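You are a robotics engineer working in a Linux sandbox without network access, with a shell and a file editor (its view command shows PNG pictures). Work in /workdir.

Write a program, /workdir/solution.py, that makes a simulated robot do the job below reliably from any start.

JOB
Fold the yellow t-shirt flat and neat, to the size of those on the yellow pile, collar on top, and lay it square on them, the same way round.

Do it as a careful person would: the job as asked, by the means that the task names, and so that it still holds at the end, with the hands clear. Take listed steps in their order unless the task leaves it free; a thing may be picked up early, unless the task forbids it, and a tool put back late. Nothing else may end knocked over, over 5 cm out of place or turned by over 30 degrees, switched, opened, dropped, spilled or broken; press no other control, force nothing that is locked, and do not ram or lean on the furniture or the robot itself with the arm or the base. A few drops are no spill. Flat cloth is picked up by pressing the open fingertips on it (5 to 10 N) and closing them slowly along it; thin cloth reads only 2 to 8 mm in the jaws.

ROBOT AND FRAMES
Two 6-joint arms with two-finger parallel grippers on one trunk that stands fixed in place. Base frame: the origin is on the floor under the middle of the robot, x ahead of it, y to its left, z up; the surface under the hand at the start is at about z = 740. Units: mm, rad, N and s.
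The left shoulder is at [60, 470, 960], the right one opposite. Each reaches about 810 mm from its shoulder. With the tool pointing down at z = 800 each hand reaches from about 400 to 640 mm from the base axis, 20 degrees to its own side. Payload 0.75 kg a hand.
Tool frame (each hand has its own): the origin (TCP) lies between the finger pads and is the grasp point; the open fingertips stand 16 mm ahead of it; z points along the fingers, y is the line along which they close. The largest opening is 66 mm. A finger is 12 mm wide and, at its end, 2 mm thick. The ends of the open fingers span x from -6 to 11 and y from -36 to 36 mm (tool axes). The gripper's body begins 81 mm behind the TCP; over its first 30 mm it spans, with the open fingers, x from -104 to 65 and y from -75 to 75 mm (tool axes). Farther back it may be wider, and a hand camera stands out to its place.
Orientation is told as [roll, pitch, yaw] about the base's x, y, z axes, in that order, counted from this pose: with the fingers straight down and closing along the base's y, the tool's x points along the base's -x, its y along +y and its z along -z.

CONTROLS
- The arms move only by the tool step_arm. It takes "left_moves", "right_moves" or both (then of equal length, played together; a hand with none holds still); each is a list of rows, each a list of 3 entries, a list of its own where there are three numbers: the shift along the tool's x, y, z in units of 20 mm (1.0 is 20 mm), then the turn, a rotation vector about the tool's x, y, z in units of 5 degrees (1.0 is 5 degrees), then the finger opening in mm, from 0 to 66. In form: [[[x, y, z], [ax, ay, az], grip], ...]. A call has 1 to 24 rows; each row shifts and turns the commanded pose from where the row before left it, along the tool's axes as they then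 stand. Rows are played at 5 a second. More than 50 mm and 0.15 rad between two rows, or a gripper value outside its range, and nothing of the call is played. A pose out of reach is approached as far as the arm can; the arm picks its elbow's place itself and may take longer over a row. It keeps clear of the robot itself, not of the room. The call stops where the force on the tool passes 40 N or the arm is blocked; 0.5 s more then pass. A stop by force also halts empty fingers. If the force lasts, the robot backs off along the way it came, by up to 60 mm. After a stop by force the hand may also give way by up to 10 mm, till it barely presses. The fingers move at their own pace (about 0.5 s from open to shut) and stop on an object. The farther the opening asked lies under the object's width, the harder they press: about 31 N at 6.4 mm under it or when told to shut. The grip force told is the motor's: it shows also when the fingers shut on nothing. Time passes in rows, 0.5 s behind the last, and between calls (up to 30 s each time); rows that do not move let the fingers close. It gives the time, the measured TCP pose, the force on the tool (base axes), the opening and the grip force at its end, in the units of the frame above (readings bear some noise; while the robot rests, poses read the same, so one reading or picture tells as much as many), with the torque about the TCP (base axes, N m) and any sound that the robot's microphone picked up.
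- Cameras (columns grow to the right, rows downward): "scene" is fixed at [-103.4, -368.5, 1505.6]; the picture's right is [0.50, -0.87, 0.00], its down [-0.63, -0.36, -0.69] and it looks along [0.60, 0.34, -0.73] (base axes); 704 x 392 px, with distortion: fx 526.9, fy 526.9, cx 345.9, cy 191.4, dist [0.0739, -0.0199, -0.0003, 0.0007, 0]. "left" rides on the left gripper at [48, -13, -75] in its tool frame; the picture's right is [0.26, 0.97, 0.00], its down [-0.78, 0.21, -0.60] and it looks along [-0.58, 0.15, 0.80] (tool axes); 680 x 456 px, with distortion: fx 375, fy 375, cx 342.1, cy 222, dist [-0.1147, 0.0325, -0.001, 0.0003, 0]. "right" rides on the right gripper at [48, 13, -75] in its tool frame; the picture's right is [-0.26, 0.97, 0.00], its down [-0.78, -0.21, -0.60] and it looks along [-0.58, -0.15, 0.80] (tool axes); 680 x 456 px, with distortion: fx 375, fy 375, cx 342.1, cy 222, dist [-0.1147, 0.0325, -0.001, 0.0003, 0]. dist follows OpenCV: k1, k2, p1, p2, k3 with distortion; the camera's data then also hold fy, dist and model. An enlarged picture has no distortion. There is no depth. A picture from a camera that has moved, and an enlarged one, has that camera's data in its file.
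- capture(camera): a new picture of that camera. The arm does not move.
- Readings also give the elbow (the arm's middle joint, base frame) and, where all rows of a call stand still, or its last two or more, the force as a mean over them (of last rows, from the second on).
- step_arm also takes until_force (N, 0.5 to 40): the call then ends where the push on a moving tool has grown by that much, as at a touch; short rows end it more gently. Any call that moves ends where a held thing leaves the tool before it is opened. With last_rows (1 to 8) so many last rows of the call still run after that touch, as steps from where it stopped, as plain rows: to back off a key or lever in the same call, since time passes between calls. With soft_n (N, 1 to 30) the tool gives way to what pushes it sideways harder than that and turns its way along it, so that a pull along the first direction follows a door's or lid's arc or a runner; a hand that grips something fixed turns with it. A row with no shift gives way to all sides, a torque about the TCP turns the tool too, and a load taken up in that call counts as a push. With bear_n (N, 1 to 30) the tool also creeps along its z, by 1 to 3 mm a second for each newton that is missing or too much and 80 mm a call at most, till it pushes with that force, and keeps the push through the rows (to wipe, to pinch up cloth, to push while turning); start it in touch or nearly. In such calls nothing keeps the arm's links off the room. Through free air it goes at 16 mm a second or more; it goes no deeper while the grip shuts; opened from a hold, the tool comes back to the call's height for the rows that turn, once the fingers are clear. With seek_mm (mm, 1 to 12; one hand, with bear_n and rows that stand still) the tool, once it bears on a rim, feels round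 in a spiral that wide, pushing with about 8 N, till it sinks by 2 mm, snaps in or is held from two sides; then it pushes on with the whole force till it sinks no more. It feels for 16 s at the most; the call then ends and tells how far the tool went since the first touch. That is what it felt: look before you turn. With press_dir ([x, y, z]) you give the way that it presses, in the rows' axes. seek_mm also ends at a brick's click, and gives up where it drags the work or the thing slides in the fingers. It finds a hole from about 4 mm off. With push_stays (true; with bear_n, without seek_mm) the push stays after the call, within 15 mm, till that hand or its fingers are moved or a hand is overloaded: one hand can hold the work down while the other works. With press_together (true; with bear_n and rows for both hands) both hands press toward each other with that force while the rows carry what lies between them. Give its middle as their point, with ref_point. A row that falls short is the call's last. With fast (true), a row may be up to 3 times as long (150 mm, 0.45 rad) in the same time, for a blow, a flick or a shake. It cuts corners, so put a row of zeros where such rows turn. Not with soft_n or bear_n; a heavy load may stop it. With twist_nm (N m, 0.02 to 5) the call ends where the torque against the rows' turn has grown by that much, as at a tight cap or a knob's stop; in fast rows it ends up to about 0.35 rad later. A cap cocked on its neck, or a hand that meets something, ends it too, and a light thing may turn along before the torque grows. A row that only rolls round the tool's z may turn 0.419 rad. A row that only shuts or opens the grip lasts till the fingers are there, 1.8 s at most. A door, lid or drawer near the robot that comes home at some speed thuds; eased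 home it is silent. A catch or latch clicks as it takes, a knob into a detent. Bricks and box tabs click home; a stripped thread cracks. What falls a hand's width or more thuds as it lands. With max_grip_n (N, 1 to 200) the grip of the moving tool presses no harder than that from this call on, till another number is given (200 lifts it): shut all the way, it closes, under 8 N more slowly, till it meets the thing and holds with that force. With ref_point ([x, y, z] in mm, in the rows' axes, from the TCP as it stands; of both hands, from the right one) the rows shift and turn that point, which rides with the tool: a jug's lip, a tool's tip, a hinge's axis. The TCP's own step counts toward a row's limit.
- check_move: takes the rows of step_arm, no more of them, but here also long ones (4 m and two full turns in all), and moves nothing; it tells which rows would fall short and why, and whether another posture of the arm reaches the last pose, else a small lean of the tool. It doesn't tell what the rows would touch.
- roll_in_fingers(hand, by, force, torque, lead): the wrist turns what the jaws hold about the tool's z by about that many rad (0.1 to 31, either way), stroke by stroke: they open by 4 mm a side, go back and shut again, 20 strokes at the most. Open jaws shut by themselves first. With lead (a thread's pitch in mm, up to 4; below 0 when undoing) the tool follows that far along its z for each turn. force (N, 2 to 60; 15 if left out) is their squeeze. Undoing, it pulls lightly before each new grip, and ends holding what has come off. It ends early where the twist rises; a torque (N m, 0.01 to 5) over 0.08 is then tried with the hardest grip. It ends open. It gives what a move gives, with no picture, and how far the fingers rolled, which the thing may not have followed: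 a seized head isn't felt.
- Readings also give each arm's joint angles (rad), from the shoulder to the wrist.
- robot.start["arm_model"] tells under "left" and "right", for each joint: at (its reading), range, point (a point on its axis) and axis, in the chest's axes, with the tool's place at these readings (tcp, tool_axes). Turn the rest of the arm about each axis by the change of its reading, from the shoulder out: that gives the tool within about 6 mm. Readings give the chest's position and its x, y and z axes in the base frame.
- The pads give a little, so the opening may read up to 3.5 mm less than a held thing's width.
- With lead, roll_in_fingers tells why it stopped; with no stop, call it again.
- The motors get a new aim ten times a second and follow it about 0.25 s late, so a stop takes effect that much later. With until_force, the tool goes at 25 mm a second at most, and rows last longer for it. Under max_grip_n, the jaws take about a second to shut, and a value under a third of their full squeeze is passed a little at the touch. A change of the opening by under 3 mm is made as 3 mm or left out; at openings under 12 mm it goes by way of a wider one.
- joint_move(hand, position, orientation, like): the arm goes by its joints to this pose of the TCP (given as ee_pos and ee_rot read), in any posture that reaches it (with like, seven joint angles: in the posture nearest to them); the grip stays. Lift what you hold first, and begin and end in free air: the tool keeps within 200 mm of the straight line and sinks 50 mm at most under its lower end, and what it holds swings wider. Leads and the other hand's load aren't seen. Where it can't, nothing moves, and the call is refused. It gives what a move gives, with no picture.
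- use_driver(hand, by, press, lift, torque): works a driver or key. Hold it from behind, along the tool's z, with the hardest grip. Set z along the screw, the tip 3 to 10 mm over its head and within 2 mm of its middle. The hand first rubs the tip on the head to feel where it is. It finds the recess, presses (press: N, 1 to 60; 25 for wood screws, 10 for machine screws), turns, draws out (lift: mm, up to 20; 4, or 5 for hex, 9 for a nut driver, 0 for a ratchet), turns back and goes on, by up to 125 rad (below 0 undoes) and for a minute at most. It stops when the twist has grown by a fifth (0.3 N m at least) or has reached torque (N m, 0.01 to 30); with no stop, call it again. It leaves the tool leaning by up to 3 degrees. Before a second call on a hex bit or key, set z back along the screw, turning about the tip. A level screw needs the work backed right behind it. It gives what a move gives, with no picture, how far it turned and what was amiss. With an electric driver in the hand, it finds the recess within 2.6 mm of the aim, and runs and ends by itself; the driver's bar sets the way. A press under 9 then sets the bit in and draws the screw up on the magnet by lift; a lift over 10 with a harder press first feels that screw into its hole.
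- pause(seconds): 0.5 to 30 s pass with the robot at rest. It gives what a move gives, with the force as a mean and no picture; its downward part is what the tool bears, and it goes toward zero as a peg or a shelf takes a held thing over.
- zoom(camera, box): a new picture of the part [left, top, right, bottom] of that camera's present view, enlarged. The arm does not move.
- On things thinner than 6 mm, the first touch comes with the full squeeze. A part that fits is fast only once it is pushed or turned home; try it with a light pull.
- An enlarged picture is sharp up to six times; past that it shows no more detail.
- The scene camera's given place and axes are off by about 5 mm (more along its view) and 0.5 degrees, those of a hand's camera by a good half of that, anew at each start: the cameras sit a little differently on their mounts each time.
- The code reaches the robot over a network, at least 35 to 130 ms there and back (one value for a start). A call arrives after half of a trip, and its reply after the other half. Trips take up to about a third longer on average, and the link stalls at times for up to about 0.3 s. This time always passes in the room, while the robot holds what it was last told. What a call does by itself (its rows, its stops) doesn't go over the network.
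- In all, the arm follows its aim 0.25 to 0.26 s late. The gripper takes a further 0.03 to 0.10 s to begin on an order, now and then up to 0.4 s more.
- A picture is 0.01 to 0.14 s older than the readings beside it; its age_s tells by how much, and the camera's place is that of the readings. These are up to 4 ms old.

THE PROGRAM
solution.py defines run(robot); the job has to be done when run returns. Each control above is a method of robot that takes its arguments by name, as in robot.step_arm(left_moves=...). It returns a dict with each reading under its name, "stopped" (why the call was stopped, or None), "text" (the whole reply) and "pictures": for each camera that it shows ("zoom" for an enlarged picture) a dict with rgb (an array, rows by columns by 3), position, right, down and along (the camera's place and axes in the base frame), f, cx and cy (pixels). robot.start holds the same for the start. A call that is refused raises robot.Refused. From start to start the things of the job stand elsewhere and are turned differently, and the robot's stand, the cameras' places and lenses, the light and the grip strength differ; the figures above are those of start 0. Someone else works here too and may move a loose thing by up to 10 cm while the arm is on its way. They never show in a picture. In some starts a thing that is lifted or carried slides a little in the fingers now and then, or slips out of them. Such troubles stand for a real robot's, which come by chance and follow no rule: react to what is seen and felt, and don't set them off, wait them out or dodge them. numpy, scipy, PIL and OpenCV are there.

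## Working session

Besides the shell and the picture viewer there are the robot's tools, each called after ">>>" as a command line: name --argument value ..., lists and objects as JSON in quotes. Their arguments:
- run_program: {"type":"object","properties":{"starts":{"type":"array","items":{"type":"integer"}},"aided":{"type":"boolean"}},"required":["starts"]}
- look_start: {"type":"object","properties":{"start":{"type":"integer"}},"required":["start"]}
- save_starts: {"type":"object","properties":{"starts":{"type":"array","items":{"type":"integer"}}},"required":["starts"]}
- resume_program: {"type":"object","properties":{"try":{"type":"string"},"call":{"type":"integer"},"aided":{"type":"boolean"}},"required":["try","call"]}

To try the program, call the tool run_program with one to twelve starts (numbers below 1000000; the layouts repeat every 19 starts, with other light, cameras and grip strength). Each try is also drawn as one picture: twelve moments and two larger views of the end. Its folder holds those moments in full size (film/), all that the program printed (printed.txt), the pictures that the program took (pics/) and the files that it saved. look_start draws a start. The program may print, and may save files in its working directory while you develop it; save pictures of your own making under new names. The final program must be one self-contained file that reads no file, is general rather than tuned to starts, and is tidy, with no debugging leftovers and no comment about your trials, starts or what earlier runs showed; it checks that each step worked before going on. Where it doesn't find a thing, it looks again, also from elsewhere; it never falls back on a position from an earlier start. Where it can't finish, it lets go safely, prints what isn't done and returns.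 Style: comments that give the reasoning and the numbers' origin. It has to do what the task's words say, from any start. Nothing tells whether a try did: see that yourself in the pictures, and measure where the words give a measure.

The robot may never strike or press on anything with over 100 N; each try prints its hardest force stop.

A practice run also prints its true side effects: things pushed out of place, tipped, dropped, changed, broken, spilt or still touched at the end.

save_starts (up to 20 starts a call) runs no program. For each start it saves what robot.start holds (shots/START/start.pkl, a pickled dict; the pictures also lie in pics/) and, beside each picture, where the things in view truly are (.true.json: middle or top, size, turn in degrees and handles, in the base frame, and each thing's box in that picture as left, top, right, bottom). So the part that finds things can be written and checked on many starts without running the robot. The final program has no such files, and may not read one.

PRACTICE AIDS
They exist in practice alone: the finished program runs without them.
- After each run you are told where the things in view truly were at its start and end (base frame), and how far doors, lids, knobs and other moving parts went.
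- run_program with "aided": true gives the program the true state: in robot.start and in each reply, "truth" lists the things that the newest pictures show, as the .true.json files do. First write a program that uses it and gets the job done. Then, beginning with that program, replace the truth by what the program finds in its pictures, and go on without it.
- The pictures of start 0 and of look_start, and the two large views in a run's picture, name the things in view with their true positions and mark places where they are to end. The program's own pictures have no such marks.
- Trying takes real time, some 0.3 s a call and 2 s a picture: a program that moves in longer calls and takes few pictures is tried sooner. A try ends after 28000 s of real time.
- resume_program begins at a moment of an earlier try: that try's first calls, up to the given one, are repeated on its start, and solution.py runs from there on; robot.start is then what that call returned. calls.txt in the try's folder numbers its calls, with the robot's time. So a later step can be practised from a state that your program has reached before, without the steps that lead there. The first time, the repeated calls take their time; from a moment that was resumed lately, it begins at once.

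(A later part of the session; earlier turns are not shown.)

```bash
cd /workdir && cat src/a_motion.py
```

```text
import itertools
import re
from dataclasses import dataclass
from functools import cached_property

import cv2
import numpy as np
from scipy import ndimage
from scipy.interpolate import BPoly
from scipy.optimize import least_squares
from scipy.spatial import cKDTree
from scipy.spatial.transform import Rotation

HANDS = ("left", "right")
TABLE_Z = 740.0   # the work surface, from the task
TIP = 16.0        # the fingertips stand this far ahead of the TCP
OPEN = 66.0
AHEAD, LEFT, UP = np.eye(3)
DOWN = np.diag([-1.0, 1.0, -1.0])   # tool axes at roll = pitch = yaw = 0


class GiveUp(Exception):
    """The job cannot be finished; the message says what is not done."""


class Interrupted(Exception):
    """A step failed in a way that a new look may mend."""


class Unreachable(Interrupted):
    """No safe way was found for a move; nothing of it has been played."""


class Untidy(Exception):
    """The shirt is not as the last step should have left it: it must be folded anew."""


def require(condition, complaint):
    if not condition:
        raise Untidy(complaint)


# ---------------------------------------------------------------- geometry

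def length(v):
    return np.linalg.norm(v, axis=-1)


def unit(v):
    v = np.asarray(v, float)
    return v / np.maximum(length(v), 1e-9)[..., None]


def heading(v):
    return np.arctan2(v[..., 1], v[..., 0])


def direction(angle):
    return np.stack([np.cos(angle), np.sin(angle)], -1)


def across(v):
    """The plane vector v, turned a quarter to the left."""
    return np.stack([-v[..., 1], v[..., 0]], -1)


def wrap(angle, period=2 * np.pi):
    return (angle + period / 2) % period - period / 2


def angle_from(first, second):
    return wrap(heading(second) - heading(first))


def above(xy, height):
    return np.array([xy[0], xy[1], TABLE_Z + height])


def turn(rotvecs):
    rotvecs = np.asarray(rotvecs, float)
    return Rotation.from_rotvec(rotvecs.reshape(-1, 3)).as_matrix().reshape(rotvecs.shape + (3,))


def about(axis, angles):
    return turn(np.multiply.outer(angles, axis))


def rotvec(matrix):
    return Rotation.from_matrix(matrix).as_rotvec()


def tool_axes(yaw, lean=0.0, tilt=0.0):
    """Fingers down, then swung toward the yaw (lean) and to its left (tilt).

    Leaning keeps the closing line level; tilting does not.
    """
    swing = np.multiply.outer(tilt, AHEAD) - np.multiply.outer(lean, LEFT)
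    return about(UP, yaw) @ turn(swing) @ DOWN


def between(first, second, share):
    return (first[0] + share * (second[0] - first[0]),
            first[1] @ turn(share * rotvec(first[1].T @ second[1])))


def dotted(line, spacing=8.0):
    """Evenly spaced points along a line of corners."""
    return np.concatenate([np.linspace(a, b, int(length(np.subtract(b, a)) / spacing) + 1, endpoint=False)
                           for a, b in zip(line, line[1:])])


@dataclass
class Frame:
    """Plane axes of a garment: toward its collar and to the left of that."""

    origin: np.ndarray
    up: np.ndarray
    size: np.ndarray = None   # length and width, where it is a rectangle round the origin

    @property
    def axes(self):
        return np.array([self.up, across(self.up)])

    def place(self, point, side=1):
        return self.origin + self.way(point, side)

    def way(self, vector, side=1):
        return np.multiply(vector, (1, side)) @ self.axes

    def local(self, points):
        return (points - self.origin) @ self.axes.T

    def corners(self):
        return self.place(self.size / 2 * [(1, 1), (1, -1), (-1, -1), (-1, 1)])

    def outside(self, points):
        """How far points lie beyond the rectangle's edges; below zero within."""
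        return (np.abs(self.local(points)) - self.size / 2).max(axis=-1)


# -------------------------------------------------------------------- arms

class Arm:
    """One arm. A pose is (point between the fingertips, tool axes).

    The six angles are base yaw, upper arm's pitch from the vertical, elbow
    bend, forearm roll, wrist bend and tool roll. The true angles are the
    motors' angles plus `offset`, which the calibration finds. The methods
    take whole arrays of poses as well.
    """

    # The joint ranges of arm_model in these angles, less a margin for sag.
    # Elbow and wrist stay bent, so they never pass through a singularity.
    LOW = np.array([-2.0, -1.0, 0.38, -2.9, 0.25, -2.95])
    HIGH = np.array([2.0, 1.38, 2.7, 2.9, 2.14, 2.95])

    # Balls that cover the hand, as (x, y, z from the fingertips, radius):
    # fingers, both ends of their rail, motor, camera, palm and wrist.
    HAND_BALLS = np.array([(0, 0, -45, 28), (0, 50, -112, 36), (0, -50, -112, 36), (-80, 0, -115, 40),
                           (48, 0, -95, 22), (0, 0, -165, 38), (0, 0, -216, 38)], float)
    FOREARM_BALLS = np.array([0.17, 0.35, 0.55, 0.77, 1.0])   # from wrist to elbow
    RADII = np.r_[HAND_BALLS[:, 3], np.full(len(FOREARM_BALLS), 33)]

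    def __init__(self, name, start):
        model = start["arm_model"][name]
        points = np.array(model["point"] + [model["tcp"]]) + start["chest position"]
        shoulder, elbow, wrist, tcp = points[[1, 3, 5, 7]]
        self.name = name
        self.side = np.sign(shoulder[1])
        self.shoulder = shoulder
        self.upper = length(elbow - shoulder)
        self.fore = length(wrist - elbow)
        self.hand = length(tcp - wrist) + TIP
        self.offset = np.zeros(6)
        self.mount = np.zeros(6)   # the camera's turn and shift on the tool
        self.grip = OPEN
        self.read(start)
        self.sent = self.motors    # the pose that the next row starts from
        self.adrift = False        # after rows that were not played in full, that pose is a guess
        # High up before its own shoulder, the hand is out of the other's way.
        self.rest = (above((370, 400 * self.side), 420), tool_axes(-0.2 * self.side, 0.3))

    def read(self, reply):
        axes = Rotation.from_euler("xyz", reply[self.name + "_ee_rot"]).as_matrix() @ DOWN
        self.motors = (np.array(reply[self.name + "_ee_pos"]) + TIP * axes[:, 2], axes)
        self.force = np.array(reply[self.name + "_force"])
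        self.width = reply[self.name + "_gripper_width"]

    def angles(self, pose):
        tip, axes = pose
        wrist = tip - self.hand * axes[..., 2] - self.shoulder
        a, b, c = self.upper, self.fore, length(wrist)
        bend = np.pi - np.arccos(np.clip((a * a + b * b - c * c) / (2 * a * b), -1, 1))
        pitch = np.arccos(wrist[..., 2] / c) - np.arccos(np.clip((a * a + c * c - b * b) / (2 * a * c), -1, 1))
        forearm = about(UP, heading(wrist)) @ about(LEFT, pitch + bend - np.pi / 2)
        m = forearm.swapaxes(-1, -2) @ (axes[..., ::-1] * [1, 1, -1])
        return np.stack([heading(wrist), pitch, bend, np.arctan2(m[..., 1, 0], -m[..., 2, 0]),
                         np.arccos(np.clip(m[..., 0, 0], -1, 1)), np.arctan2(m[..., 0, 1], m[..., 0, 2])], -1)

    def elbow(self, q):
        return self.shoulder + self.upper * (about(UP, q[..., 0]) @ about(LEFT, q[..., 1]))[..., 2]

    def pose(self, q):
        forearm = about(UP, q[..., 0]) @ about(LEFT, q[..., 1] + q[..., 2] - np.pi / 2)
        m = forearm @ about(AHEAD, q[..., 3]) @ about(LEFT, q[..., 4]) @ about(AHEAD, q[..., 5])
        return self.elbow(q) + self.fore * forearm[..., 0] + self.hand * m[..., 0], m[..., ::-1] * [-1, 1, 1]

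    def to_true(self, pose):
        return self.pose(self.angles(pose) + self.offset)

    def to_motors(self, pose):
        """The pose to command; one that would lock the elbow straight is drawn in."""
        tip, axes = pose
        wrist = tip - self.hand * axes[:, 2] - self.shoulder
        excess = max(length(wrist) - (self.upper + self.fore) * np.cos(0.3 / 2), 0)
        return self.pose(self.angles((tip - excess * unit(wrist), axes)) - self.offset)

    def allows(self, q, margin=0.0):
        q = q - self.offset
        return np.all((q > self.LOW + margin) & (q < self.HIGH - margin), axis=-1)

    def reaches(self, pose):
        return self.allows(self.angles(pose))

    def balls(self, q):
        tip, axes = self.pose(q)
        hand = tip[..., None, :] + self.HAND_BALLS[:, :3] @ axes.swapaxes(-1, -2)
        wrist = hand[..., -1:, :]
        forearm = wrist + self.FOREARM_BALLS[:, None] * (self.elbow(q)[..., None, :] - wrist)
        return np.concatenate([hand, forearm], -2)

    @property
    def aim(self):
        return self.to_true(self.sent)

    @property
    def actual(self):
        return self.to_true(self.motors)

    @property
    def holds(self):
        # Empty jaws shut to 0; the thinnest cloth reads about 2 mm.
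        return self.grip == 0 and self.width > 0.6


def gap(balls, others):
    """The least distance between the surfaces of two arms."""
    centres = length(balls[..., :, None, :] - others[..., None, :, :])
    return (centres - Arm.RADII[:, None] - Arm.RADII).min(axis=(-1, -2))


@dataclass
class Room:
    """The table's edges and the pile. Until they are seen, only high moves are made."""

    near: float = 200.0
    far: float = 800.0
    left: float = 180.0
    right: float = -580.0
    pile: Frame = None
    pile_height: float = 0.0

    def ground(self, xy, margin):
        """The pile's height where it lies within the margin, else zero. It feels 5 mm higher than it looks."""
        return (self.pile_height + 5) * (self.pile.outside(xy) < margin) if self.pile else 0

    def clearance(self, balls):
        x, y, z = np.moveaxis(balls, -1, 0)
        height = z - TABLE_Z
        table = height - self.ground(balls[..., :2], Arm.RADII)
        table[..., 0] = np.inf   # the fingers may touch it
        # A bench 140 mm higher begins just beyond the left edge, walls beyond the far
        # and the right one; the robot's own base plate ends at x = 170, 100 mm up.
        bench = np.hypot(np.maximum(self.left + 15 - y, 0), np.maximum(height - 145, 0))
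        plate = np.hypot(np.maximum(x - 170, 0), np.maximum(height - 100, 0))
        return (np.minimum.reduce([table, bench, plate, self.far - x, y - self.right]) - Arm.RADII).min(axis=-1)


@dataclass
class Station:
    """A place on the way of held cloth."""

    tips: list               # (x, y, height over the table) for each holding hand
    twist: float = 0.0       # the cloth's turn about the vertical since the pinch
    lean: tuple = (0, 0)     # where the fingers should swing from the vertical, rad
    care: float = 0.1        # how much that lean matters
    step: float = 45.0       # mm a row on the way here
    wring: float = 0.0       # the left hand's own yaw, and the right one's the other way
    cant: float = 0.0        # how far two hands' fingers should point toward each other
    pressing: bool = False   # both fingertips stand on the cloth


class Motion:
    """Plans moves clear of the room and of the other arm, and plays them."""

    MARGIN = 10.0   # mm; an arm comes to rest up to a centimetre off its command
    SWINGS = np.radians([(lean, tilt) for lean in range(-90, 91, 10) for tilt in range(-90, 91, 10)
                         if np.hypot(lean, tilt) < 95])

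    def __init__(self, robot):
        self.robot = robot
        self.room = Room()
        self.arms = [Arm(name, robot.start) for name in HANDS]

    def other(self, arm):
        return self.arms[arm is self.arms[0]]

    def play(self, rows, fast=False):
        """Play rows of {arm: (true pose, opening)}; an arm left out holds still."""
        moves = {arm: [] for arm in self.arms}
        for row in rows:
            goals = {arm: arm.to_motors(row[arm][0]) if arm in row else arm.sent for arm in self.arms}
            steps = {arm: (tip - arm.sent[0] - TIP * (axes - arm.sent[1])[:, 2], rotvec(arm.sent[1].T @ axes))
                     for arm, (tip, axes) in goals.items()}
            # A row may take 50 mm and 0.15 rad, a fast one three times that.
            size = max(max(length(shift) / 49.5, length(twist) / 0.148) for shift, twist in steps.values())
            count = max(1, int(np.ceil(size / (3 if fast else 1))))
            for arm, (shift, twist) in steps.items():
                arm.grip = float(row[arm][1]) if arm in row else arm.grip
                for i in range(count):
                    axes = arm.sent[1] @ turn(twist * i / count)
                    moves[arm].append([(axes.T @ shift / count / 20).tolist(),
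                                       (np.degrees(twist) / count / 5).tolist(), arm.grip])
                arm.sent = goals[arm]
        for i in range(0, len(moves[self.arms[0]]), 24):
            self.call({arm.name + "_moves": moves[arm][i:i + 24] for arm in self.arms}, fast)

    def call(self, moves, fast):
        try:
            reply = self.robot.step_arm(fast=fast, **moves)
            trouble = reply["stopped"]
        except self.robot.Refused as refusal:
            reply, trouble = self.robot.pause(seconds=0.5), str(refusal)
        shortfalls = np.array(re.findall(r"short by ([\d.]+) mm and ([\d.]+) rad", reply["text"]), float)
        if len(shortfalls) and np.any(shortfalls.max(0) > (15, 0.25)):   # more than cloth forgives
            trouble = trouble or "a pose was out of reach"
        for arm in self.arms:
            arm.read(reply)
            arm.adrift |= bool(trouble) or "out of reach" in reply["text"]
            if trouble:
                arm.sent = arm.motors
        if trouble:
            raise Interrupted(trouble)

    def anchor(self, arm):
        """Find the commanded pose again: it lies midway between where the arm stops coming from either side."""
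        q, stops = arm.angles(arm.aim), []
        for nudge in (0.03, -0.03):
            self.play([{arm: (arm.pose(angles), arm.grip)} for angles in (q + nudge, q + nudge, q)])
            stops.append(arm.motors)
        arm.sent, arm.adrift = between(*stops, 0.5), False

    @staticmethod
    def line(starts, goals, grip, step=45.0, fast=False):
        """Rows along straight lines between poses, about `step` mm each."""
        count = max(max(length(goals[arm][0] - starts[arm][0]) / step,
                        length(rotvec(starts[arm][1].T @ goals[arm][1])) / (0.3 if fast else 0.13))
                    for arm in goals)
        shares = np.linspace(0, 1, max(1, int(np.ceil(count - 0.05))) + 1)[1:]
        return [{arm: (between(starts[arm], goals[arm], share), grip) for arm in goals} for share in shares]

    def swing(self, goals, grips=None):
        """Move empty hands through free air, by way of their rest if need be."""
        now = {arm: arm.angles(arm.aim) for arm in self.arms}
        end = {**now, **{arm: arm.angles(pose) for arm, pose in goals.items()}}
        rest = {arm: arm.angles(arm.rest) for arm in self.arms}
        routes = [[now, end]]
        routes += [[now, {**now, arm: end[arm]}, end] for arm in self.arms]
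        routes += [[now, {**now, arm: rest[arm]}, {**end, arm: rest[arm]}, end] for arm in self.arms]
        routes += [[now, rest, end]]
        for route in routes:
            legs = [self.joint_path(a, b) for a, b in zip(route, route[1:])]
            paths = {arm: np.concatenate([[now[arm]]] + [leg[arm] for leg in legs]) for arm in self.arms}
            left, right = (arm.balls(paths[arm]) for arm in self.arms)
            room = np.minimum.reduce([gap(left, right), self.room.clearance(left), self.room.clearance(right)])
            # Fast rows cut corners, so they get twice the margin where their ends allow it.
            if room.min() >= min(2 * self.MARGIN, room[0] - 2, room[-1] - 2):
                rows = [{arm: (arm.pose(paths[arm][i]), (grips or {}).get(arm, arm.grip)) for arm in self.arms}
                        for i in range(1, len(room))]
                return self.play(rows + [{}], fast=True)
        raise Unreachable("no free way for the hands")

    @staticmethod
    def joint_path(first, last):
        """Joint angles row by row, with the fingertips kept from dipping."""
        pace = np.array([0.14, 0.14, 0.18, 0.3, 0.25, 0.35])   # rad a row; slower where heavy
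        count = max(2, int(np.ceil(max(np.max(np.abs(last[arm] - first[arm]) / pace) for arm in first))))
        paths = {}
        for arm in first:
            q = np.linspace(first[arm], last[arm], count + 1)
            tips, axes = arm.pose(q)
            tips[:, 2] = np.maximum(tips[:, 2], min(tips[0, 2], tips[-1, 2]))
            raised = arm.angles((tips, axes))
            paths[arm] = np.where(arm.allows(raised)[:, None], raised, q)[1:]
        return paths

    def plan(self, arms, closings, stations):
        """Poses of the holding hands at each station; the first is the pinch.

        The hand that reaches farther has less choice, so it is planned first,
        and once more when the other's way is known.
        """
        tips = np.array([station.tips for station in stations], float) + TABLE_Z * UP
        balls = {arm: np.tile(arm.balls(arm.angles(arm.rest)), (len(stations), 1, 1)) for arm in self.arms}
        for i, arm in enumerate(arms):   # to begin with, a hand is a column over its fingers
            balls[arm] = tips[:, i, None] + np.linspace(45, 170, len(Arm.RADII))[:, None] * UP
        twists = np.array([station.twist + station.wring * np.array([1, -1]) for station in stations])
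        leans = np.array([station.lean for station in stations])
        cants = np.array([station.cant for station in stations])
        plans, costs = {}, {}
        order = sorted(enumerate(arms), key=lambda hand: -length(tips[:, hand[0]] - hand[1].shoulder).max())
        for i, arm in (order * 2)[:2 * len(arms) - 1]:
            inward = (tips.mean(1) - tips[:, i])[:, :2]   # hands nearer than 180 mm both lean apart
            wishes = leans + unit(inward) * np.maximum((90 - length(inward)) / 110, cants)[:, None]
            costs[arm], plans[arm] = self.plan_hand(arm, stations, tips[:, i], heading(closings[i]) + twists[:, i],
                                                    wishes, balls[self.other(arm)])
            balls[arm] = arm.balls(plans[arm])
        return [{arm: arm.pose(plans[arm][i]) for arm in arms} for i in range(len(stations))], sum(costs.values())

    def plan_hand(self, arm, stations, tips, closings, wishes, others):
        """The cheapest joint angles along the stations, by dynamic programming.

        What costs: closing off the wanted line, leaning off the wanted way,
        and joint travel. The yaw follows the cloth, so as not to wring it.
        """
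        cares = np.array([station.care for station in stations])
        pressing = np.array([station.pressing for station in stations])
        level = (self.SWINGS[:, 1] == 0) & (np.abs(self.SWINGS[:, 0]) < 0.9)
        best = (np.inf, None)
        for off, flip in itertools.product(np.radians([0, 15, -15, 30, -30, 45, -45, 65, -65, 90]), (0, np.pi)):
            if 3 * off ** 2 >= best[0]:
                break
            yaws = closings + np.pi / 2 + flip + off
            axes = about(UP, yaws)[:, None] @ tool_axes(0.0, *self.SWINGS.T)
            q = arm.angles((tips[:, None], axes))
            free = arm.allows(q, 0.03)
            # There must be reach left to press, and to come and go from above.
            for lift in (-12, 80):
                free[pressing] &= level & arm.reaches((tips[pressing, None] + lift * UP, axes[pressing]))
            if not free.any(axis=1).all():
                continue
            balls = arm.balls(q[free])
            free[free] = np.minimum(self.room.clearance(balls), gap(balls, others[np.nonzero(free)[0]])) > self.MARGIN
            ahead = direction(yaws)[:, None]
            swings = self.SWINGS[:, :1] * ahead + self.SWINGS[:, 1:] * across(ahead)
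            cost = np.where(free, cares[:, None] * length(swings - wishes[:, None]) ** 2, np.inf)
            total, back = cost[0] + 3 * off ** 2, []
            for i in range(1, len(tips)):
                travel = length(q[i][:, None] - q[i - 1])
                span = max(length(tips[i] - tips[i - 1]), 30) / 100
                options = total + np.where(travel < 1.3, 0.2 * travel ** 2 / span, np.inf)
                back.append(options.argmin(axis=1))
                total = options.min(axis=1) + cost[i]
            if total.min() < best[0]:
                choice = [total.argmin()]
                for links in reversed(back):
                    choice.insert(0, links[choice[0]])
                best = (total.min(), q[np.arange(len(tips)), choice])
        if best[1] is None:
            raise Unreachable(f"the {arm.name} hand cannot follow the cloth's way")
        return best


def subdivide(stations, spacing=70.0):
    """Stations close enough that straight moves between them stay in reach and keep the cloth taut."""
    dense = stations[:1]
    for a, b in zip(stations, stations[1:]):
        first, last = np.array(a.tips, float), np.array(b.tips, float)
        twist = b.twist - a.twist
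        count = int(np.ceil(max(length(last - first).max() / max(2 * b.step, spacing), abs(twist) / 0.4)))
        for share in np.arange(1, count) / max(count, 1):
            tips = sum(weight * (ends.mean(0) + (ends - ends.mean(0)) @ about(UP, part * twist).T)
                       for ends, weight, part in ((first, 1 - share, share), (last, share, share - 1)))
            blend = {name: (1 - share) * np.array(getattr(a, name)) + share * np.array(getattr(b, name))
                     for name in ("twist", "lean", "wring", "cant")}
            dense.append(Station(tips, care=min(a.care, b.care), step=b.step, pressing=a.pressing and b.pressing,
                                 **blend))
        dense.append(b)
    return dense
```

```bash
cd /workdir && cat src/c_top.py src/d_shirt.py src/e_work.py
```

```text
# ---------------------------------------------------------------- top view

CELL = 2.0                             # mm; about the hand cameras' resolution
MAP_LOW = np.array([80.0, -740.0])     # the map spans all that the arms reach
MAP_HIGH = np.array([940.0, 340.0])
MAP = grid(MAP_LOW, MAP_HIGH, CELL, TABLE_Z)


def to_cells(xy):
    """Base-frame points as (column, row) of the map."""
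    return ((np.asarray(xy) - MAP_LOW) / CELL)[..., ::-1]


def to_mm(cells):
    return np.asarray(cells, float)[..., ::-1] * CELL + MAP_LOW


def disc(radius):
    size = 2 * int(round(radius / CELL)) + 1
    return cv2.getStructuringElement(cv2.MORPH_ELLIPSE, (size, size))


def places(mask):
    return np.argwhere(mask) * CELL + MAP_LOW


def outline(mask):
    contours, _ = cv2.findContours(np.uint8(mask), cv2.RETR_EXTERNAL, cv2.CHAIN_APPROX_NONE)
    return to_mm(max(contours, key=cv2.contourArea)[:, 0])


def pieces(mask, least_area):
    """The connected parts of a mask, the largest first."""
    labels, count = ndimage.label(mask)
    areas = np.bincount(labels.ravel(), minlength=count + 1) * CELL ** 2
    return [labels == i for i in np.argsort(-areas) if i and areas[i] >= least_area]


class TopView:
    """Several views merged on a level plane."""

    def __init__(self, views, height=3.0):
        self.views = views
        points = MAP + height * UP
        votes = sum(np.float32(view.sample(np.float32(np.dstack(view.colours())), points) > 0.5)
                    for view in views)
        yellow, red, table = votes.transpose(2, 0, 1)
        # Raised cloth hides table behind it, so one sight of bare table decides.
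        cloth = cv2.morphologyEx(np.uint8((yellow + red > 0) & (table == 0)), cv2.MORPH_CLOSE, disc(4))
        self.cloth = cv2.morphologyEx(np.uint8(ndimage.binary_fill_holes(cloth)), cv2.MORPH_OPEN, disc(2)) > 0
        self.red = self.cloth & (red > yellow)
        self.table = table > 0

    def table_edges(self):
        """The table's near and far x and its left and right y, from where it ends in the pictures."""
        surface = pieces(cv2.morphologyEx(np.uint8(self.table | self.cloth), cv2.MORPH_OPEN, disc(6)), 0)[0]
        x, y = places(surface).T
        near = [x[y == column].min() for column in np.arange(-200, 121, 20) if np.any(y == column)]
        left = [y[x == row].max() for row in np.arange(340, 641, 20) if np.any(x == row)]
        right = [y[x == row].min() for row in np.arange(380, 541, 20) if np.any(x == row)]
        # The far wall may be as pale as the table, but the gap between them is a dark line.
        points = grid((700, -260), (1020, 160), CELL, TABLE_Z)
        darkness = sum(cv2.morphologyEx(view.sample(np.float32(view.rgb).mean(2), points), cv2.MORPH_BLACKHAT,
                                        np.ones((11, 1))).sum(1) for view in self.views)
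        return np.median(near), points[darkness.argmax(), 0, 0], np.percentile(left, 20), np.percentile(right, 70)

    def relief(self, mask):
        """Heights of the cloth: at each cell, where the views' weave agrees best."""
        rows, columns = ndimage.find_objects(cv2.dilate(np.uint8(mask), disc(10)))[0]
        points = MAP[rows, columns]
        weaves = [view.weave() for view in self.views]
        levels, scores = np.arange(-15.0, 100.0, 3.0), []
        for level in levels:
            seen = np.array([view.sample(weave, points + level * UP) for view, weave in zip(self.views, weaves)])
            pairs = cv2.GaussianBlur(seen.sum(0) ** 2 - (seen ** 2).sum(0), (0, 0), 3)
            scores.append(pairs[..., 0] / (pairs[..., 1] + 0.5))
        scores = np.array(scores)
        peak = np.clip(scores.argmax(0), 1, len(levels) - 2)
        below, top, over = (np.take_along_axis(scores, peak[None] + i, 0)[0] for i in (-1, 0, 1))
        fine = np.clip((over - below) / (2 * np.maximum(2 * top - below - over, 1e-6)), -1, 1)
        # Cells without a clear match take the height of the nearest that has one.
        nearest = ndimage.distance_transform_edt(top < 0.17, return_distances=False, return_indices=True)
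        heights = np.zeros(mask.shape, np.float32)
        heights[rows, columns] = ndimage.median_filter((levels[peak] + 3 * fine)[tuple(nearest)], 7)
        return heights * mask


# --------------------------------------------------------------- the shirt

# The shirt lying flat, measured in top views, in mm from the middle of its
# hem: (toward the collar, to one side).
HEM = (0, 155)
ARMPIT = (250, 153)
CUFF = (243, 188)
SLEEVE = (322, 238)
SHOULDER = (390, 122)
NECK = (427, 53)
PRINT = (283, 0)      # the middle of the red print on its front
PRINT_AREA = 3950.0
HALF_SHAPE = np.array([(0, 0), HEM, ARMPIT, CUFF, SLEEVE, SHOULDER, (412, 68), NECK, (413, 25), (412, 0)], float)
SHAPE = np.concatenate([HALF_SHAPE, HALF_SHAPE[-2:0:-1] * (1, -1)])
FLAT_AREA = cv2.contourArea(np.float32(SHAPE))
ROLL = 3.0            # a fold is round: its edge lies this much short of its line
PRESSED = 9.0         # the folded shirt's thickness under a fingertip


class Cloth:
    """A garment as it is seen from above."""

    def __init__(self, mask, red, heights):
        self.mask = mask
        self.points = places(mask)
        self.heights = heights[mask]
        # The print shows no weave, so heights on it are guesses.
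        woven = heights[mask & (cv2.dilate(np.uint8(red), disc(6)) == 0)]
        self.lump = np.ptp(np.percentile(woven, [50, 96])) if len(woven) else np.inf
        self.edge = outline(mask)
        self.near_edge = cKDTree(self.edge)
        self.centre = self.points.mean(0)
        self.area = len(self.points) * CELL ** 2
        self.red = places(red & mask)
        self.print_share = len(self.red) * CELL ** 2 / PRINT_AREA

    def tips(self):
        """The outline's corners: places with cloth on less than 40 % of their surroundings."""
        share = cv2.filter2D(np.float32(self.mask), -1, disc(24) / disc(24).sum())
        columns, rows = np.int32(to_cells(self.edge)).T
        share = ndimage.gaussian_filter1d(share[rows, columns], 1.5, mode="wrap")
        return self.edge[(share < 0.4) & (share == ndimage.minimum_filter1d(share, 25, mode="wrap"))]

    def inward(self, spot):
        return unit(self.points[length(self.points - spot) < 40].mean(0) - spot)

    def corner(self, spot, outward, within=45):
        """The outline's outermost point near a spot."""
        distances = length(self.edge - spot)
        near = self.edge[distances < max(within, distances.min() + 15)]
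        return near[near @ outward > (near @ outward).max() - 2].mean(0)

    def rim(self, start, outward, inset=0.0):
        """Where the line from start leaves the cloth for good, less an inset."""
        offsets = self.points - start
        on_line = np.abs(offsets @ across(outward)) < 5
        require(on_line.any(), "the shirt does not lie as expected")
        return start + ((offsets[on_line] @ outward).max() - inset) * outward

    def agreement(self, points):
        """How well points run along the outline, from 0 to 1."""
        return np.mean(1 / (1 + (self.near_edge.query(points)[0] / 14) ** 4))

    def box(self, hint):
        """The rectangle round the cloth, with its up nearest to the hint.

        It is turned as most of the outline runs, so stray bits do not skew it.
        """
        angles = heading(hint) + np.radians(np.arange(-45, 45, 0.5))
        chords = heading(np.roll(self.edge, 25, axis=0) - self.edge)
        votes = np.exp(4 * np.cos(4 * (chords[:, None] - angles))).sum(0)
        frame = Frame(self.centre, direction(angles[votes.argmax()]))
        low, high = np.percentile(frame.local(self.edge), [0, 100], axis=0)
        return Frame(frame.place((low + high) / 2), frame.up, high - low)

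    @cached_property
    def flat_shape(self):
        """The frame in which the flat shape fits best, tried with each tip as a hem corner.

        Folds only take cloth inside the flat shape, so cloth beyond it counts against a fit.
        """
        dots, best = dotted(np.r_[SHAPE, SHAPE[:1]]), (-np.inf, Frame(self.centre, LEFT[:2]))
        for tip, side, swing in itertools.product(self.tips(), (1, -1), (-0.2, 0.0, 0.2)):
            frame = Frame(tip, direction(heading(self.inward(tip)) + side * np.pi / 4 + swing))
            frame.origin = tip - frame.way(HEM, side)
            for reach in np.linspace(35, 12, 12):   # draw the shape toward the nearest outline points
                placed = frame.place(dots)
                distances, nearest = self.near_edge.query(placed)
                weights = 1 / (1 + (distances / reach) ** 4)
                pivot = np.average(placed, 0, weights)
                pulls, levers = self.edge[nearest] - placed, across(placed - pivot)
                twist = weights @ (pulls * levers).sum(1) / (weights @ length(levers) ** 2)
                frame = Frame(frame.origin + np.average(pulls, 0, weights) + twist * across(frame.origin - pivot),
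                              direction(heading(frame.up) + twist))
            inside = cv2.fillPoly(np.zeros(self.mask.shape, np.uint8), [np.int32(to_cells(frame.place(SHAPE)))], 1)
            score = self.agreement(frame.place(dots)) - 2 * np.mean(inside[self.mask] == 0)
            if self.print_share > 0.5:
                score += 0.15 * np.exp(-(length(frame.place(PRINT) - self.red.mean(0)) / 50) ** 2)
            best = max(best, (score, frame), key=lambda fit: fit[0])
        return best[1]


# ------------------------------------------------------------------ skills

@dataclass
class Grab:
    """Where a hand pinches the cloth, and the line along which it closes."""

    spot: np.ndarray
    closing: np.ndarray
    opening: float = 34.0
    thickness: float = 0.0   # of the cloth under the fingertips, where it has many layers

    @property
    def fingertips(self):
        return self.spot + np.outer((0.5, -0.5), self.opening * unit(self.closing))


class Worker:
    """What the robot can do: look, calibrate itself and move cloth."""

    def __init__(self, robot):
        self.robot = robot
        self.motion = Motion(robot)
        self.room = self.motion.room
        self.arms = self.left, self.right = self.motion.arms
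        self.scene = None   # the fixed camera's colour masks at the last look

    def view(self, arm):
        return View(self.robot.capture(camera=arm.name)["pictures"][arm.name], arm)

    def views_from(self, stops, target=None):
        """Pictures of a target, or else straight down; each stop maps arms to their camera's (x, y, height)."""
        views = []
        for stop in stops:
            poses = {arm: camera_pose(arm, above((x, y), height),
                                      above((x, y - 15 * arm.side) if target is None else target, 0),
                                      np.pi + 0.25 * arm.side) for arm, (x, y, height) in stop.items()}
            self.motion.swing({arm: poses.get(arm) or arm.rest for arm in self.arms}, dict.fromkeys(self.arms, OPEN))
            views += [self.view(arm) for arm in stop]
        for arm in self.arms:
            if arm.adrift:
                self.motion.anchor(arm)
        return views

    def look(self, stops, target=None, height=3.0):
        return TopView(self.views_from(stops, target), height)

    def look_closely(self, spot, height):
        """A place in the right arm's half of the table, seen by its camera from four sides."""
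        middle = np.clip(spot, (380, self.room.right + 210), (560, -150))
        eyes = middle + [(70, 90), (70, -60), (-60, -60), (-60, 90)]
        return self.look([{self.right: (x, y, 440)} for x, y in eyes], spot, height)

    def scene_colours(self):
        """The fixed camera's colour masks, without the arms: in bright light they look like the table."""
        view = View(self.robot.capture(camera="scene")["pictures"]["scene"])
        balls = [arm.balls(arm.angles(arm.actual)) for arm in self.arms]
        balls += [np.linspace(arm.shoulder, lower[-1], 5) for arm, lower in zip(self.arms, balls)]
        return view.colours() & view.shows_past(np.concatenate(balls), 70)

    def check_unmoved(self):
        """In the fixed camera, cloth and bare table must not have changed places since the look."""
        (yellow, _, table), (yellow_now, _, table_now) = self.scene, self.scene_colours()
        changed = ndimage.binary_opening((yellow & table_now) | (table & yellow_now), np.ones((3, 3)))
        if changed.sum() > 100 + 0.02 * yellow.sum():
            raise Interrupted("something was moved since the last look")

    def calibrate(self, target, views):
        """Find how far the joints truly stand from their readings."""
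        views = list(views)
        for arm in self.arms:
            for pose in calibration_poses(arm, target):
                self.motion.swing({arm: pose, self.motion.other(arm): self.motion.other(arm).rest})
                views.append(self.view(arm))
        return fit_offsets(self.arms, views)

    def plan(self, options):
        """The grabs, stations and poses of the first option that the arms can do.

        An option is (grabs, way): two grabs are for the left and right hand, one for the right.
        """
        for grabs, way in options:
            tips = np.array([(*grab.spot, self.room.ground(grab.fingertips, 0).max() + grab.thickness) for grab in grabs])
            pinch = Station(tips, care=0.6, cant=way[0].cant, pressing=True)
            lift = [] if way[0].pressing else [Station(tips + 15 * UP, cant=pinch.cant)]
            stations = subdivide([pinch] + lift + way)
            for station in stations:
                if not station.pressing:   # the fingers pass over the pile, never through it
                    station.tips = np.array(station.tips, float)
                    station.tips[:, 2] = np.maximum(station.tips[:, 2], 1.3 * self.room.ground(station.tips[:, :2], 35))
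            arms = self.arms[-len(grabs):]
            try:
                return dict(zip(arms, grabs)), stations, self.motion.plan(arms, [g.closing for g in grabs], stations)[0]
            except Unreachable:
                continue
        raise Unreachable("the cloth is out of reach")

    def move_cloth(self, options, exact=False, comb=(0, 0)):
        """Pinch, carry along a way and let go at its end."""
        grabs, stations, poses = self.plan(options)
        motion, arms = self.motion, list(grabs)
        rows = [row for first, last, station in zip(poses[1:], poses[2:], stations[2:])
                for row in motion.line(first, last, 0, station.step, fast=station.step > 50)]
        self.approach(poses[0], grabs)
        try:
            self.press(poses[0])
            self.close_slowly(arms)
            motion.play(motion.line(poses[0], poses[1], 0, 8))
            self.check_hold(arms, "missed")
            self.carry(rows, fast=any(station.step > 50 for station in stations))
            self.check_hold(arms, "lost")
            if exact:
                self.home_in(poses[-1])
        finally:
            self.let_go(arms, np.append(comb, 0))

    def slide_cloth(self, options):
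        """Slide folded cloth under open fingertips.

        Its layers grip each other better than the table, so it moves as one piece.
        """
        grabs, _, poses = self.plan(options)
        motion = self.motion
        self.approach(poses[0], grabs)
        try:
            self.press(poses[0])
            depths = {arm: (arm.aim[0] - poses[0][arm][0]) * UP for arm in grabs}
            poses = [{arm: (tip + depths[arm], axes) for arm, (tip, axes) in pose.items()} for pose in poses]
            motion.play([row for first, last in zip(poses, poses[1:])
                         for row in motion.line(first, last, self.right.grip, 20)])
            self.home_in(poses[-1])
        finally:
            motion.play([{arm: ((arm.aim[0] + lift * UP, arm.aim[1]), arm.grip) for arm in grabs}
                         for lift in (10, 25, 50, 90)])

    def home_in(self, poses):
        """Make up for what friction has held back along the table, by 12 mm at a time."""
        for arm, (tip, _) in list(poses.items()) * 2:
            miss = np.clip(tip - arm.actual[0], -12, 12) * (1, 1, 0)
            if length(miss) > 4:
                self.motion.play([{arm: ((arm.aim[0] + miss, arm.aim[1]), arm.grip)}])

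    def carry(self, rows, fast):
        """If the cloth slips from one of two hands, the other still lays it down."""
        try:
            self.motion.play(rows, fast)
        except Interrupted:
            holding = [arm for arm in rows[0] if arm.holds]
            if not 0 < len(holding) < len(rows[0]):
                raise
            here = np.argmin([length(row[holding[0]][0][0] - holding[0].aim[0]) for row in rows])
            self.motion.play(rows[here + 1:])

    @staticmethod
    def check_hold(arms, verb):
        for arm in arms:
            if not arm.holds:
                raise Interrupted(f"the {arm.name} hand {verb} the cloth")

    def approach(self, poses, grabs):
        goals = {arm: (poses[arm][0] + 80 * UP, poses[arm][1]) if arm in poses else arm.rest for arm in self.arms}
        self.motion.swing(goals, {arm: grab.opening for arm, grab in grabs.items()})

    def press(self, poses):
        """Set the open fingertips on the cloth with the task's 5 to 10 N."""
        trim = dict.fromkeys(poses, 0)

        def lower(*heights):
            self.motion.play([{arm: ((tip + trim[arm] + height * UP, axes), arm.grip)
                               for arm, (tip, axes) in poses.items()} for height in heights])

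        lower(50, 25)
        self.check_unmoved()
        trim = {arm: arm.aim[0] - arm.actual[0] for arm in poses}   # what friction holds back
        friction = {arm: arm.force[2] for arm in poses}
        lower(12, 4, 0)
        for _ in range(5):
            light = [arm for arm in poses if arm.force[2] - friction[arm] < 5]
            if not light:
                break
            trim.update({arm: trim[arm] - 2.5 * UP for arm in light})
            lower(0)

    def close_slowly(self, arms):
        """In six steps, nodding by a millimetre: a row that stood quite still would wait for the fingers."""
        steps = [(-(i % 2), 1 - i / 6) for i in range(1, 7)] + [(1, 0), (2, 0)]
        self.motion.play([{arm: ((arm.aim[0] + nod * UP, arm.aim[1]), share * arm.grip) for arm in arms}
                          for nod, share in steps])

    def let_go(self, arms, comb):
        """Open a little, comb the tuft flat along a vector, and draw the fingers out along themselves."""
        def row(share, back, up, opening):
            return {arm: ((arm.aim[0] + share * comb - back * arm.aim[1][:, 2] + up * UP, arm.aim[1]), opening)
                    for arm in arms}

        rows = [row(0, 0, up, 22) for up in (1, 2, 3)]
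        rows += [row(share, 0, 0, 22) for share in (0.3, 0.65, 1) if comb.any()]
        self.motion.play(rows + [row(1, 12, 10, 22), row(1, 25, 20, 30), row(1, 30, 55, 30), row(1, 35, 80, 30)])
```

```bash
cd /workdir && cat dev/dbg.py dev/evside.py dev/cache2.py dev/st.py dev/which.py; cat dev/plans.py; cat /tmp/t.py
```

```text
# ---- development only
import pickle, time, traceback
LOGF=None
def log(*a):
    global LOGF
    if LOGF is None: LOGF=open('log.txt','w')
    with np.printoptions(precision=1,suppress=True,legacy='1.25'): print(*a,file=LOGF,flush=True)
class Spy:
    def __init__(s,robot):
        s.r=robot; s.start=robot.start; s.Refused=robot.Refused; s.t0=time.time(); s.truth=None; s.pile=None; s.motion=None; s.note(robot.start); s.n=0
        if 'arm_model' not in s.start:
            s.start=dict(robot.pause(seconds=0.5) if 'left_ee_pos' not in s.start else s.start)
            s.start['arm_model']={h:{'point':[[60,470*g,0]]*3+[[60,470*g,305.9]]*2+[[360,470*g,305.9]]*2,'tcp':[559.8,470*g,305.9]} for h,g in(('left',1),('right',-1))}
    def note(s,r):
        for t in r.get('truth') or []:
            if t['name']=='yellow t-shirt': s.truth=t
            if t['name'].startswith('folded') and t['centre'][2]>762: s.pile=t
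    def __getattr__(s,name):
        def f(**k):
            s.n+=1
            try: r=getattr(s.r,name)(**k)
            except s.Refused as e: log(f'  #{s.n} REFUSED',e); raise
            s.note(r)
            if 'left_ee_pos' in r:
                s.last=r; txt=f"  #{s.n} rows {len(k.get('left_moves',[]))} t {r['t']} real {time.time()-s.t0:.0f}"
                for a in s.motion.arms if s.motion else []:
                    a.read(r); e=a.motors[0]-a.sent[0]
                    txt+=' | %s at %s err %s F %s w %s'%(a.name[0],a.actual[0].round().astype(int),e.round().astype(int),np.round(r[a.name+'_force']).astype(int),a.width)
                log(txt)
                for l in r['text'].split('\n'):
                    if l and not l.startswith(('t:','left_','right_','chest','left joints allow','right joints allow')): log('     >',l)
            return r
        return f
    def tell(s,tag=''):
        if s.truth: log('TRUTH',tag,{k:v for k,v in s.truth.items() if k not in('name','box')})
def mosaic(views,height=3.0,low=(120,-700),high=(820,320),cell=1.0,centre=None):
    pts=grid(low,high,cell,TABLE_Z); pts[...,2]+=height; acc=np.zeros(pts.shape,np.float32); W=np.zeros(pts.shape[:2],np.float32)
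    for v in views:
        y,r,t=v.colours(); m=cv2.morphologyEx(np.uint8(y|r|t),cv2.MORPH_CLOSE,np.ones((25,25)))
        m[[0,-1]]=0; m[:,[0,-1]]=0
        px=v.pixels(pts); w=cv2.remap(np.minimum(cv2.distanceTransform(m,cv2.DIST_L2,3),25)/25+0.02,px,None,1)**4
        d=np.float32(v.position-pts); w=w*(d[...,2]/np.linalg.norm(d,axis=-1))**12*(1 if v.arm else 0.02)
        acc+=w[...,None]*cv2.remap(v.rgb,px,None,1); W+=w
    return np.uint8(acc/np.maximum(W,1e-20)[...,None])
NSAVE=[0]; LAST={}
PX=lambda p:np.int32(np.round((np.asarray(p,float)[...,:2]-[120,-700])[...,::-1]))
def save_top(top,tag,lines=(),dots=(),height=3.0,relief=None):
    NSAVE[0]+=1; LAST['name']=f'top{NSAVE[0]:02d}_{tag}.jpg'; LAST['im']=np.ascontiguousarray(mosaic(top.views,height)[...,::-1])
    draw(lines,dots); dump_views(top.views,f'views{NSAVE[0]:02d}')
    if relief is not None:
        im=cv2.applyColorMap(np.uint8(np.clip((relief+5)/55,0,1)*255),cv2.COLORMAP_TURBO); im[relief==0]=200
        cv2.imwrite(f'rel{NSAVE[0]:02d}.jpg',cv2.resize(im,None,fx=2,fy=2)[40:740,40:1060][::-1,::-1])
def draw(lines=(),dots=(),colour=(255,0,0),closed=True,thick=1):
    if not LAST: return
    for l in lines: cv2.polylines(LAST['im'],[PX(l)],closed,colour,thick)
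    for d in dots: cv2.circle(LAST['im'],tuple(PX(d).tolist()),4,(255,0,255),-1)
    cv2.imwrite(LAST['name'],LAST['im'][::-1,::-1],[1,92])
def dump_views(views,name):
    pickle.dump([dict({k:x for k,x in v.__dict__.items() if k not in('masks',)},arm=v.arm.name if v.arm else None,rgb=cv2.imencode('.jpg',v.rgb,[1,97])[1]) for v in views],open(name+'.pkl','wb'))
_wp=Worker.plan
def _m(self,options):
    r=_wp(self,options); grabs=r[0]
    log('MOVE',[(a.name[0],g.spot,np.degrees(heading(g.closing)).round()) for a,g in grabs.items()])
    draw([[g.spot-g.opening/2*unit(g.closing),g.spot+g.opening/2*unit(g.closing)] for g in grabs.values()],colour=(0,120,0),thick=2)
    return r
Worker.plan=_m
_look=Worker.look
def _l(self,stops,target=None,height=3.0): self.top=_look(self,stops,target,height); self.toph=height; return self.top
Worker.look=_l
TAG=['start']
def _wrap(name,tag):
    f=getattr(Job,name)
    def g(self,*a,**k):
        FILM[0]=FILMS.get(name,0)
        try: r=f(self,*a,**k); TAG[0]=tag; return r
        except (Untidy,Unreachable): raise
        except Interrupted as e: TAG[0]=tag+'X'; log('INTERRUPTED',name,e); raise
        finally: FILM[0]=0
    g.__name__=name; setattr(Job,name,g)
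FILMS={}
for n,t in dict(drag_out='drag',hang_by_ends='ends',hang_by_side='side',fold_first_side='first',fold_second_side='strip',turn_strip='turned',fold_in_half='half',slide_to_runway='slid',tow_onto_pile='towed',square_up='squared').items(): _wrap(n,t)
def seen(self,C,tag,base=0):
    log('LOOK',NSAVE[0]+1,tag,'area %.2f print %.2f'%(C.area/FLAT_AREA,C.print_share),'H',np.percentile(C.heights,[5,25,50,75,95])-base,'call',self.robot.n,'middle',C.centre)
    H=np.zeros(C.mask.shape); H[C.mask]=C.heights-base+1e-3
    save_top(self.top,tag,[C.edge],self.robot.truth['own_corners'] if self.robot.truth else (),self.toph,H); self.robot.tell(tag); return C
_ss=Job.see_shirt
def _s(self):
    C=_ss(self)
    if self.lies_apart(C): return seen(self,C,TAG[0])
    self.toph=60; seen(self,C,TAG[0],self.room.pile_height+5); draw([self.room.pile.corners()],colour=(0,0,255)); log('  pile truth',self.robot.pile and (self.robot.pile['centre'],self.robot.pile['yaw']+90)); return C
Job.see_shirt=_s
_sp=Job.see_pile
def _q(self):
    try: _sp(self)
    finally: dump_views(self.top.views,'pileviews')
    log('PILE',self.room.pile.origin,np.degrees(heading(self.room.pile.up)).round(1),self.room.pile.size,round(self.room.pile_height,1),'truth',self.robot.pile and (self.robot.pile['centre'],self.robot.pile['yaw']+90))
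Job.see_pile=_q
_fs=Cloth.flat_shape.func
def _f(self):
    F=_fs(self); log('  fit agreement %.2f'%self.agreement(F.place(dotted(SHAPE))),F.up); draw([F.place(SHAPE)],colour=(0,0,255)); return F
Cloth.flat_shape.func=_f
_cal=Worker.calibrate
def _c(self,t,v):
    q=_cal(self,t,v); log('cal',t,round(q,2),[np.degrees(a.offset) for a in self.arms]); pickle.dump([(a.offset,a.mount) for a in self.arms],open('offsets.pkl','wb')); return q
Worker.calibrate=_c
_plan=Motion.plan
def _p(self,arms,closings,stations):
    t=time.process_time()
    try: poses,cost=_plan(self,arms,closings,stations)
    except Unreachable as e: log('  unreachable',e,np.array(stations[-1].tips).round().tolist()); raise
    log('  plan cost %.2f cpu %.1f'%(cost,time.process_time()-t),[(a.name[0],'off',np.degrees(wrap(heading(poses[0][a][1][:,1])-heading(c),np.pi)).round(),'z0',poses[0][a][1][:2,2],'z1',poses[-1][a][1][:2,2]) for a,c in zip(arms,closings)],'to',np.array(stations[-1].tips).round().astype(int).tolist())
    return poses,cost
Motion.plan=_p
FILM=[0,0]
_play=Motion.play
def _pl(self,rows,fast=False):
    if not FILM[0] or len(rows)<10 or not any(g==0 for _,g in rows[0].values()): return _play(self,rows,fast)
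    for i in range(0,len(rows),FILM[0]):
        _play(self,rows[i:i+FILM[0]],fast); snap(self)
def snap(M):
    p=M.robot.capture(camera='scene')['pictures']['scene']; FILM[1]+=1
    cv2.imwrite(f'snap{FILM[1]:02d}.jpg',np.ascontiguousarray(p['rgb'][...,::-1]))
Motion.play=_pl
exec(open('/workdir/dev/off.py').read())
D=pickle.load(open('/workdir/dev/c2.pkl','rb')); N=MAP.shape[0]*MAP.shape[1]
un=lambda b:np.unpackbits(b)[:N].reshape(MAP.shape[:2])>0
def hinged(template,a,b,p,q):
    z=lambda v:np.asarray(v,float)@(1,1j)
    w=z(p)+(z(template)-z(a))*(z(q)-z(p))/(z(b)-z(a)); return np.stack([w.real,w.imag],-1)
def flanks(C):
    out=[]
    for S,H in itertools.permutations(C.tips(),2):
        if not 280<length(S-H)<385: continue
        for A in C.edge[(abs(length(C.edge-H)-245)<35)&(abs(length(C.edge-S)-108)<30)][::3]:
            for side in (1,-1):
                m=lambda pts:np.array(pts)*(1,side)
                body=hinged(m(dotted([ARMPIT,HEM,(0,70)])),m(ARMPIT),m(HEM),A,H)
                arm=hinged(m(dotted([ARMPIT,CUFF,SLEEVE,(360,173)],5)),m(ARMPIT),m(SLEEVE),A,S)
                f=lambda p:np.mean(1/(1+(C.near_edge.query(p)[0]/10)**2))
                bend=side*angle_from(A-H,S-A)-0.87
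                sc=f(body)*f(arm)*np.exp(-((length(A-H)-248)/70)**2-((length(A-S)-110)/60)**2-(bend/1.5)**2)
                out.append((sc,S,H,side))
    return sorted(out,key=lambda o:-o[0])
if __name__=='__main__':
  rows=[]
  for k,d in D.items():
    if d['truth'] is None or d['tag'] in('strip','half','start'): continue
    m=un(d['mask']); C=Cloth(m,un(d['red']),np.zeros(m.shape)); T=np.array(d['truth'])[:,:2]
    err=lambda S,H:min(max(length(S-T[a]),length(H-T[b])) for a,b in((2,1),(3,0)))
    F=flanks(C); poss=min([err(S,H) for S,H in itertools.permutations(C.tips(),2)],default=99)
    rows.append((F[0][0] if F else 0,err(*F[0][1:3]) if F else 999,poss,k,d['tag'],C.area/FLAT_AREA))
  for tag in('drag','ends','side','first'):
    print(tag,' '.join('%.2f%s'%(r[0],'+' if r[1]<28 else '[%d:%d/%s e%d%s a%.1f]'%(r[3][1],r[3][2],r[3][0][1:],r[1],'*' if r[2]<28 else '',r[5])) for r in sorted(rows,key=lambda r:-r[0]) if r[4]==tag and (r[0]>0.25 or r[2]<28)),'\n')
exec(open('/workdir/dev/off.py').read())
import re
out=pickle.load(open('/workdir/dev/c2.pkl','rb')) if os.path.exists('/workdir/dev/c2.pkl') else {}
for r in sum([sorted(glob.glob(f'/workdir/runs/{a}_*')) for a in sys.argv[1:]],[]):
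    t=open(r+'/log.txt').read()
    for m in re.finditer(r'LOOK (\d+) (\w+) area[^\n]*\n(TRUTH \w+ (\{[^\n]*\}))?',t):
        k=int(m[1]); tag=m[2]; key=(os.path.basename(r)[:3],int(r.split('start')[-1]),k)
        if key in out or not tag.startswith(('drag','ends','side','first','strip','start','half','top','diag')): continue
        f=f'{r}/views{k:02d}.pkl'
        if not os.path.exists(f): continue
        top=TopView(load_views(f),3); ps=pieces(top.cloth&(MAP[...,1]<250),8000)
        if not ps: continue
        mask=max(ps,key=lambda m:places(m)[:,1].mean())
        out[key]=dict(tag=tag,mask=np.packbits(mask),red=np.packbits(top.red),truth=eval(m[4]).get('own_corners') if m[4] else None)
pickle.dump(out,open('/workdir/dev/c2.pkl','wb')); print(len(out))

def restore(J):
    for a,(o,m) in zip(J.arms,[[[0.00133, 0.00452, 0.00384, -0.00974, 0.01059, -0.03379], [-0.00098, 0.00247, -0.00094, 0.60138, 3.14122, -1.11049]], [[-0.02993, 0.00567, -0.01227, 0.07796, 0.05106, -0.01578], [0.00281, -0.00399, -0.00064, -0.59632, 2.18031, 0.14724]]]): a.offset=np.array(o); a.mount=np.array(m)
    J.room.near,J.room.far,J.room.left,J.room.right=[204.0, 902.0, 240.0, -642.0]
    J.room.pile=Frame(*np.array([[487.05637, -439.69631], [0.98902, -0.14781], [228.35695, 191.52647]])); J.room.pile_height=36.65062
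PILES={0: (367, -454, 3), 1: (511, -392, -27), 2: (388, -379, 6), 3: (459, -454, -33), 4: (343, -504, 20), 5: (522, -367, -13), 6: (487, -441, -28), 7: (462, -498, -19), 8: (360, -464, -26), 9: (369, -387, 11), 10: (334, -489, 5), 11: (341, -536, 9), 12: (346, -441, 31), 13: (529, -413, -11), 14: (413, -460, 6), 15: (484, -454, -9), 16: (408, -484, 4), 17: (495, -438, -9), 18: (503, -366, 12)}
def which(J): return min(PILES,key=lambda k:length(J.room.pile.origin-PILES[k][:2])+abs(np.degrees(heading(J.room.pile.up))-PILES[k][2]))
WATCH=(above((300,120),330),tool_axes(np.radians(-62)+np.pi,-1.75))
def side_snap(W):
    p=W.robot.capture(camera='left')['pictures']['left']; FILM[1]+=1
    cv2.imwrite(f'snap{FILM[1]:02d}.jpg',np.ascontiguousarray(p['rgb'][70:340,125:555,::-1]))
def main(robot,f):
    robot=Spy(robot); J=Job(robot); robot.motion=J.motion
    try:
        if 'restore' in globals(): restore(J)
        else: J.prepare()
        log('Room',list(vars(J.room).values())[:4]); pickle.dump(dict(off=[(a.offset,a.mount) for a in J.arms],room=list(vars(J.room).values())[:4],pile=list(vars(J.room.pile).values()),h=J.room.pile_height),open('state.pkl','wb'))
        f(J)
    except Exception as e: log(traceback.format_exc()); print(repr(e)[:100])
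exec(open('/workdir/dev/off.py').read()); exec(open('/workdir/dev/which.py').read())
from fake import Fake
ROOMS={0:(174,812,242,-634),1:(206,904,240,-638),2:(212,918,240,-640),3:(170,858,194,-688),4:(174,852,188,-690),5:(210,906,240,-638),6:(180,864,188,-692),7:(176,860,188,-688),12:(176,802,244,-636),13:(212,920,240,-642),14:(212,912,242,-638),15:(256,960,186,-690),
 8:(174,812,240,-636),9:(174,812,240,-636),10:(174,812,240,-636),11:(174,852,188,-690),16:(174,852,188,-690),17:(210,906,240,-638),18:(210,906,240,-638)}
def job(n):
    J=Job(Spy(Fake(12))); J.room.near,J.room.far,J.room.left,J.room.right=ROOMS[n]
    x,y,a=PILES[n]; J.room.pile=Frame(np.array([x,y],float),direction(np.radians(a)),np.array([225.,189])); J.room.pile_height=35
    J.pile_mask=J.room.pile.outside(MAP[...,:2])<10; J.see_pile=lambda:None
    def keep(o,**k): J.last=J.plan(o)
    J.move_cloth=J.slide_cloth=keep
    return J
def cloth_of(f,h=3,relief=False):
    top=TopView(load_views(f),h); m=max(pieces(top.cloth&(MAP[...,1]<250),8000),key=lambda m:places(m)[:,1].mean())
    return Cloth(m,top.red,top.relief(m) if relief else np.zeros(m.shape))
def fake_packet(f):
    m=f.outside(MAP[...,:2])<0
    return Cloth(m,length(MAP[...,:2]-f.place((f.size[0]/2-144,0)))<35,np.zeros(m.shape))
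def fake_strip(x,y,w):
    p=np.array([(0,0),(w,0),(w,412),(w/2+53,436),(w/2,420),(w/2-53,436),(0,412)])+(x,y-436)
    m=cv2.fillPoly(np.zeros(MAP.shape[:2],np.uint8),[np.int32(to_cells(p))],1)>0
    return Cloth(m,m&False,np.zeros(m.shape))
exec(open('/workdir/dev/plans.py').read())
_log=log; log=lambda *a:_log(*a[:2]) if a[0].startswith('  unre') else OUT.append(a[0][11:16]) if a[0].startswith('  plan') else None
for n in range(19):
    J=job(n); OUT=[]
    try:
        p=Frame(np.array([350.,-90]),-LEFT[:2],np.array([222.,184])); J.slide_to_runway(fake_packet(p)); st=J.last[1]
        up=direction(-np.pi/2+st[-1].twist); back=length(np.array(st[0].tips[0][:2])-p.origin); g=Frame(st[-1].tips[0][:2]+back*up,up,p.size)
        print(n,'runway',g.origin.round(),'bend',round(np.degrees(heading(up))-PILES[n][2]),'back',round(back),end=' ')
        J.tow_onto_pile(fake_packet(g)); print('hitch',g.local(J.last[1][0].tips[0][:2]).round(),'twists',np.degrees([s.twist for s in J.last[1]][2::2]).round(),end=' ')
        P=J.room.pile
        for a in range(4): J.square_up(fake_packet(Frame(P.origin+15*direction(a*1.57),direction(heading(P.up)+.1),p.size)))
        print(OUT[:2])
    except Exception as e: print(n,repr(e))
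```

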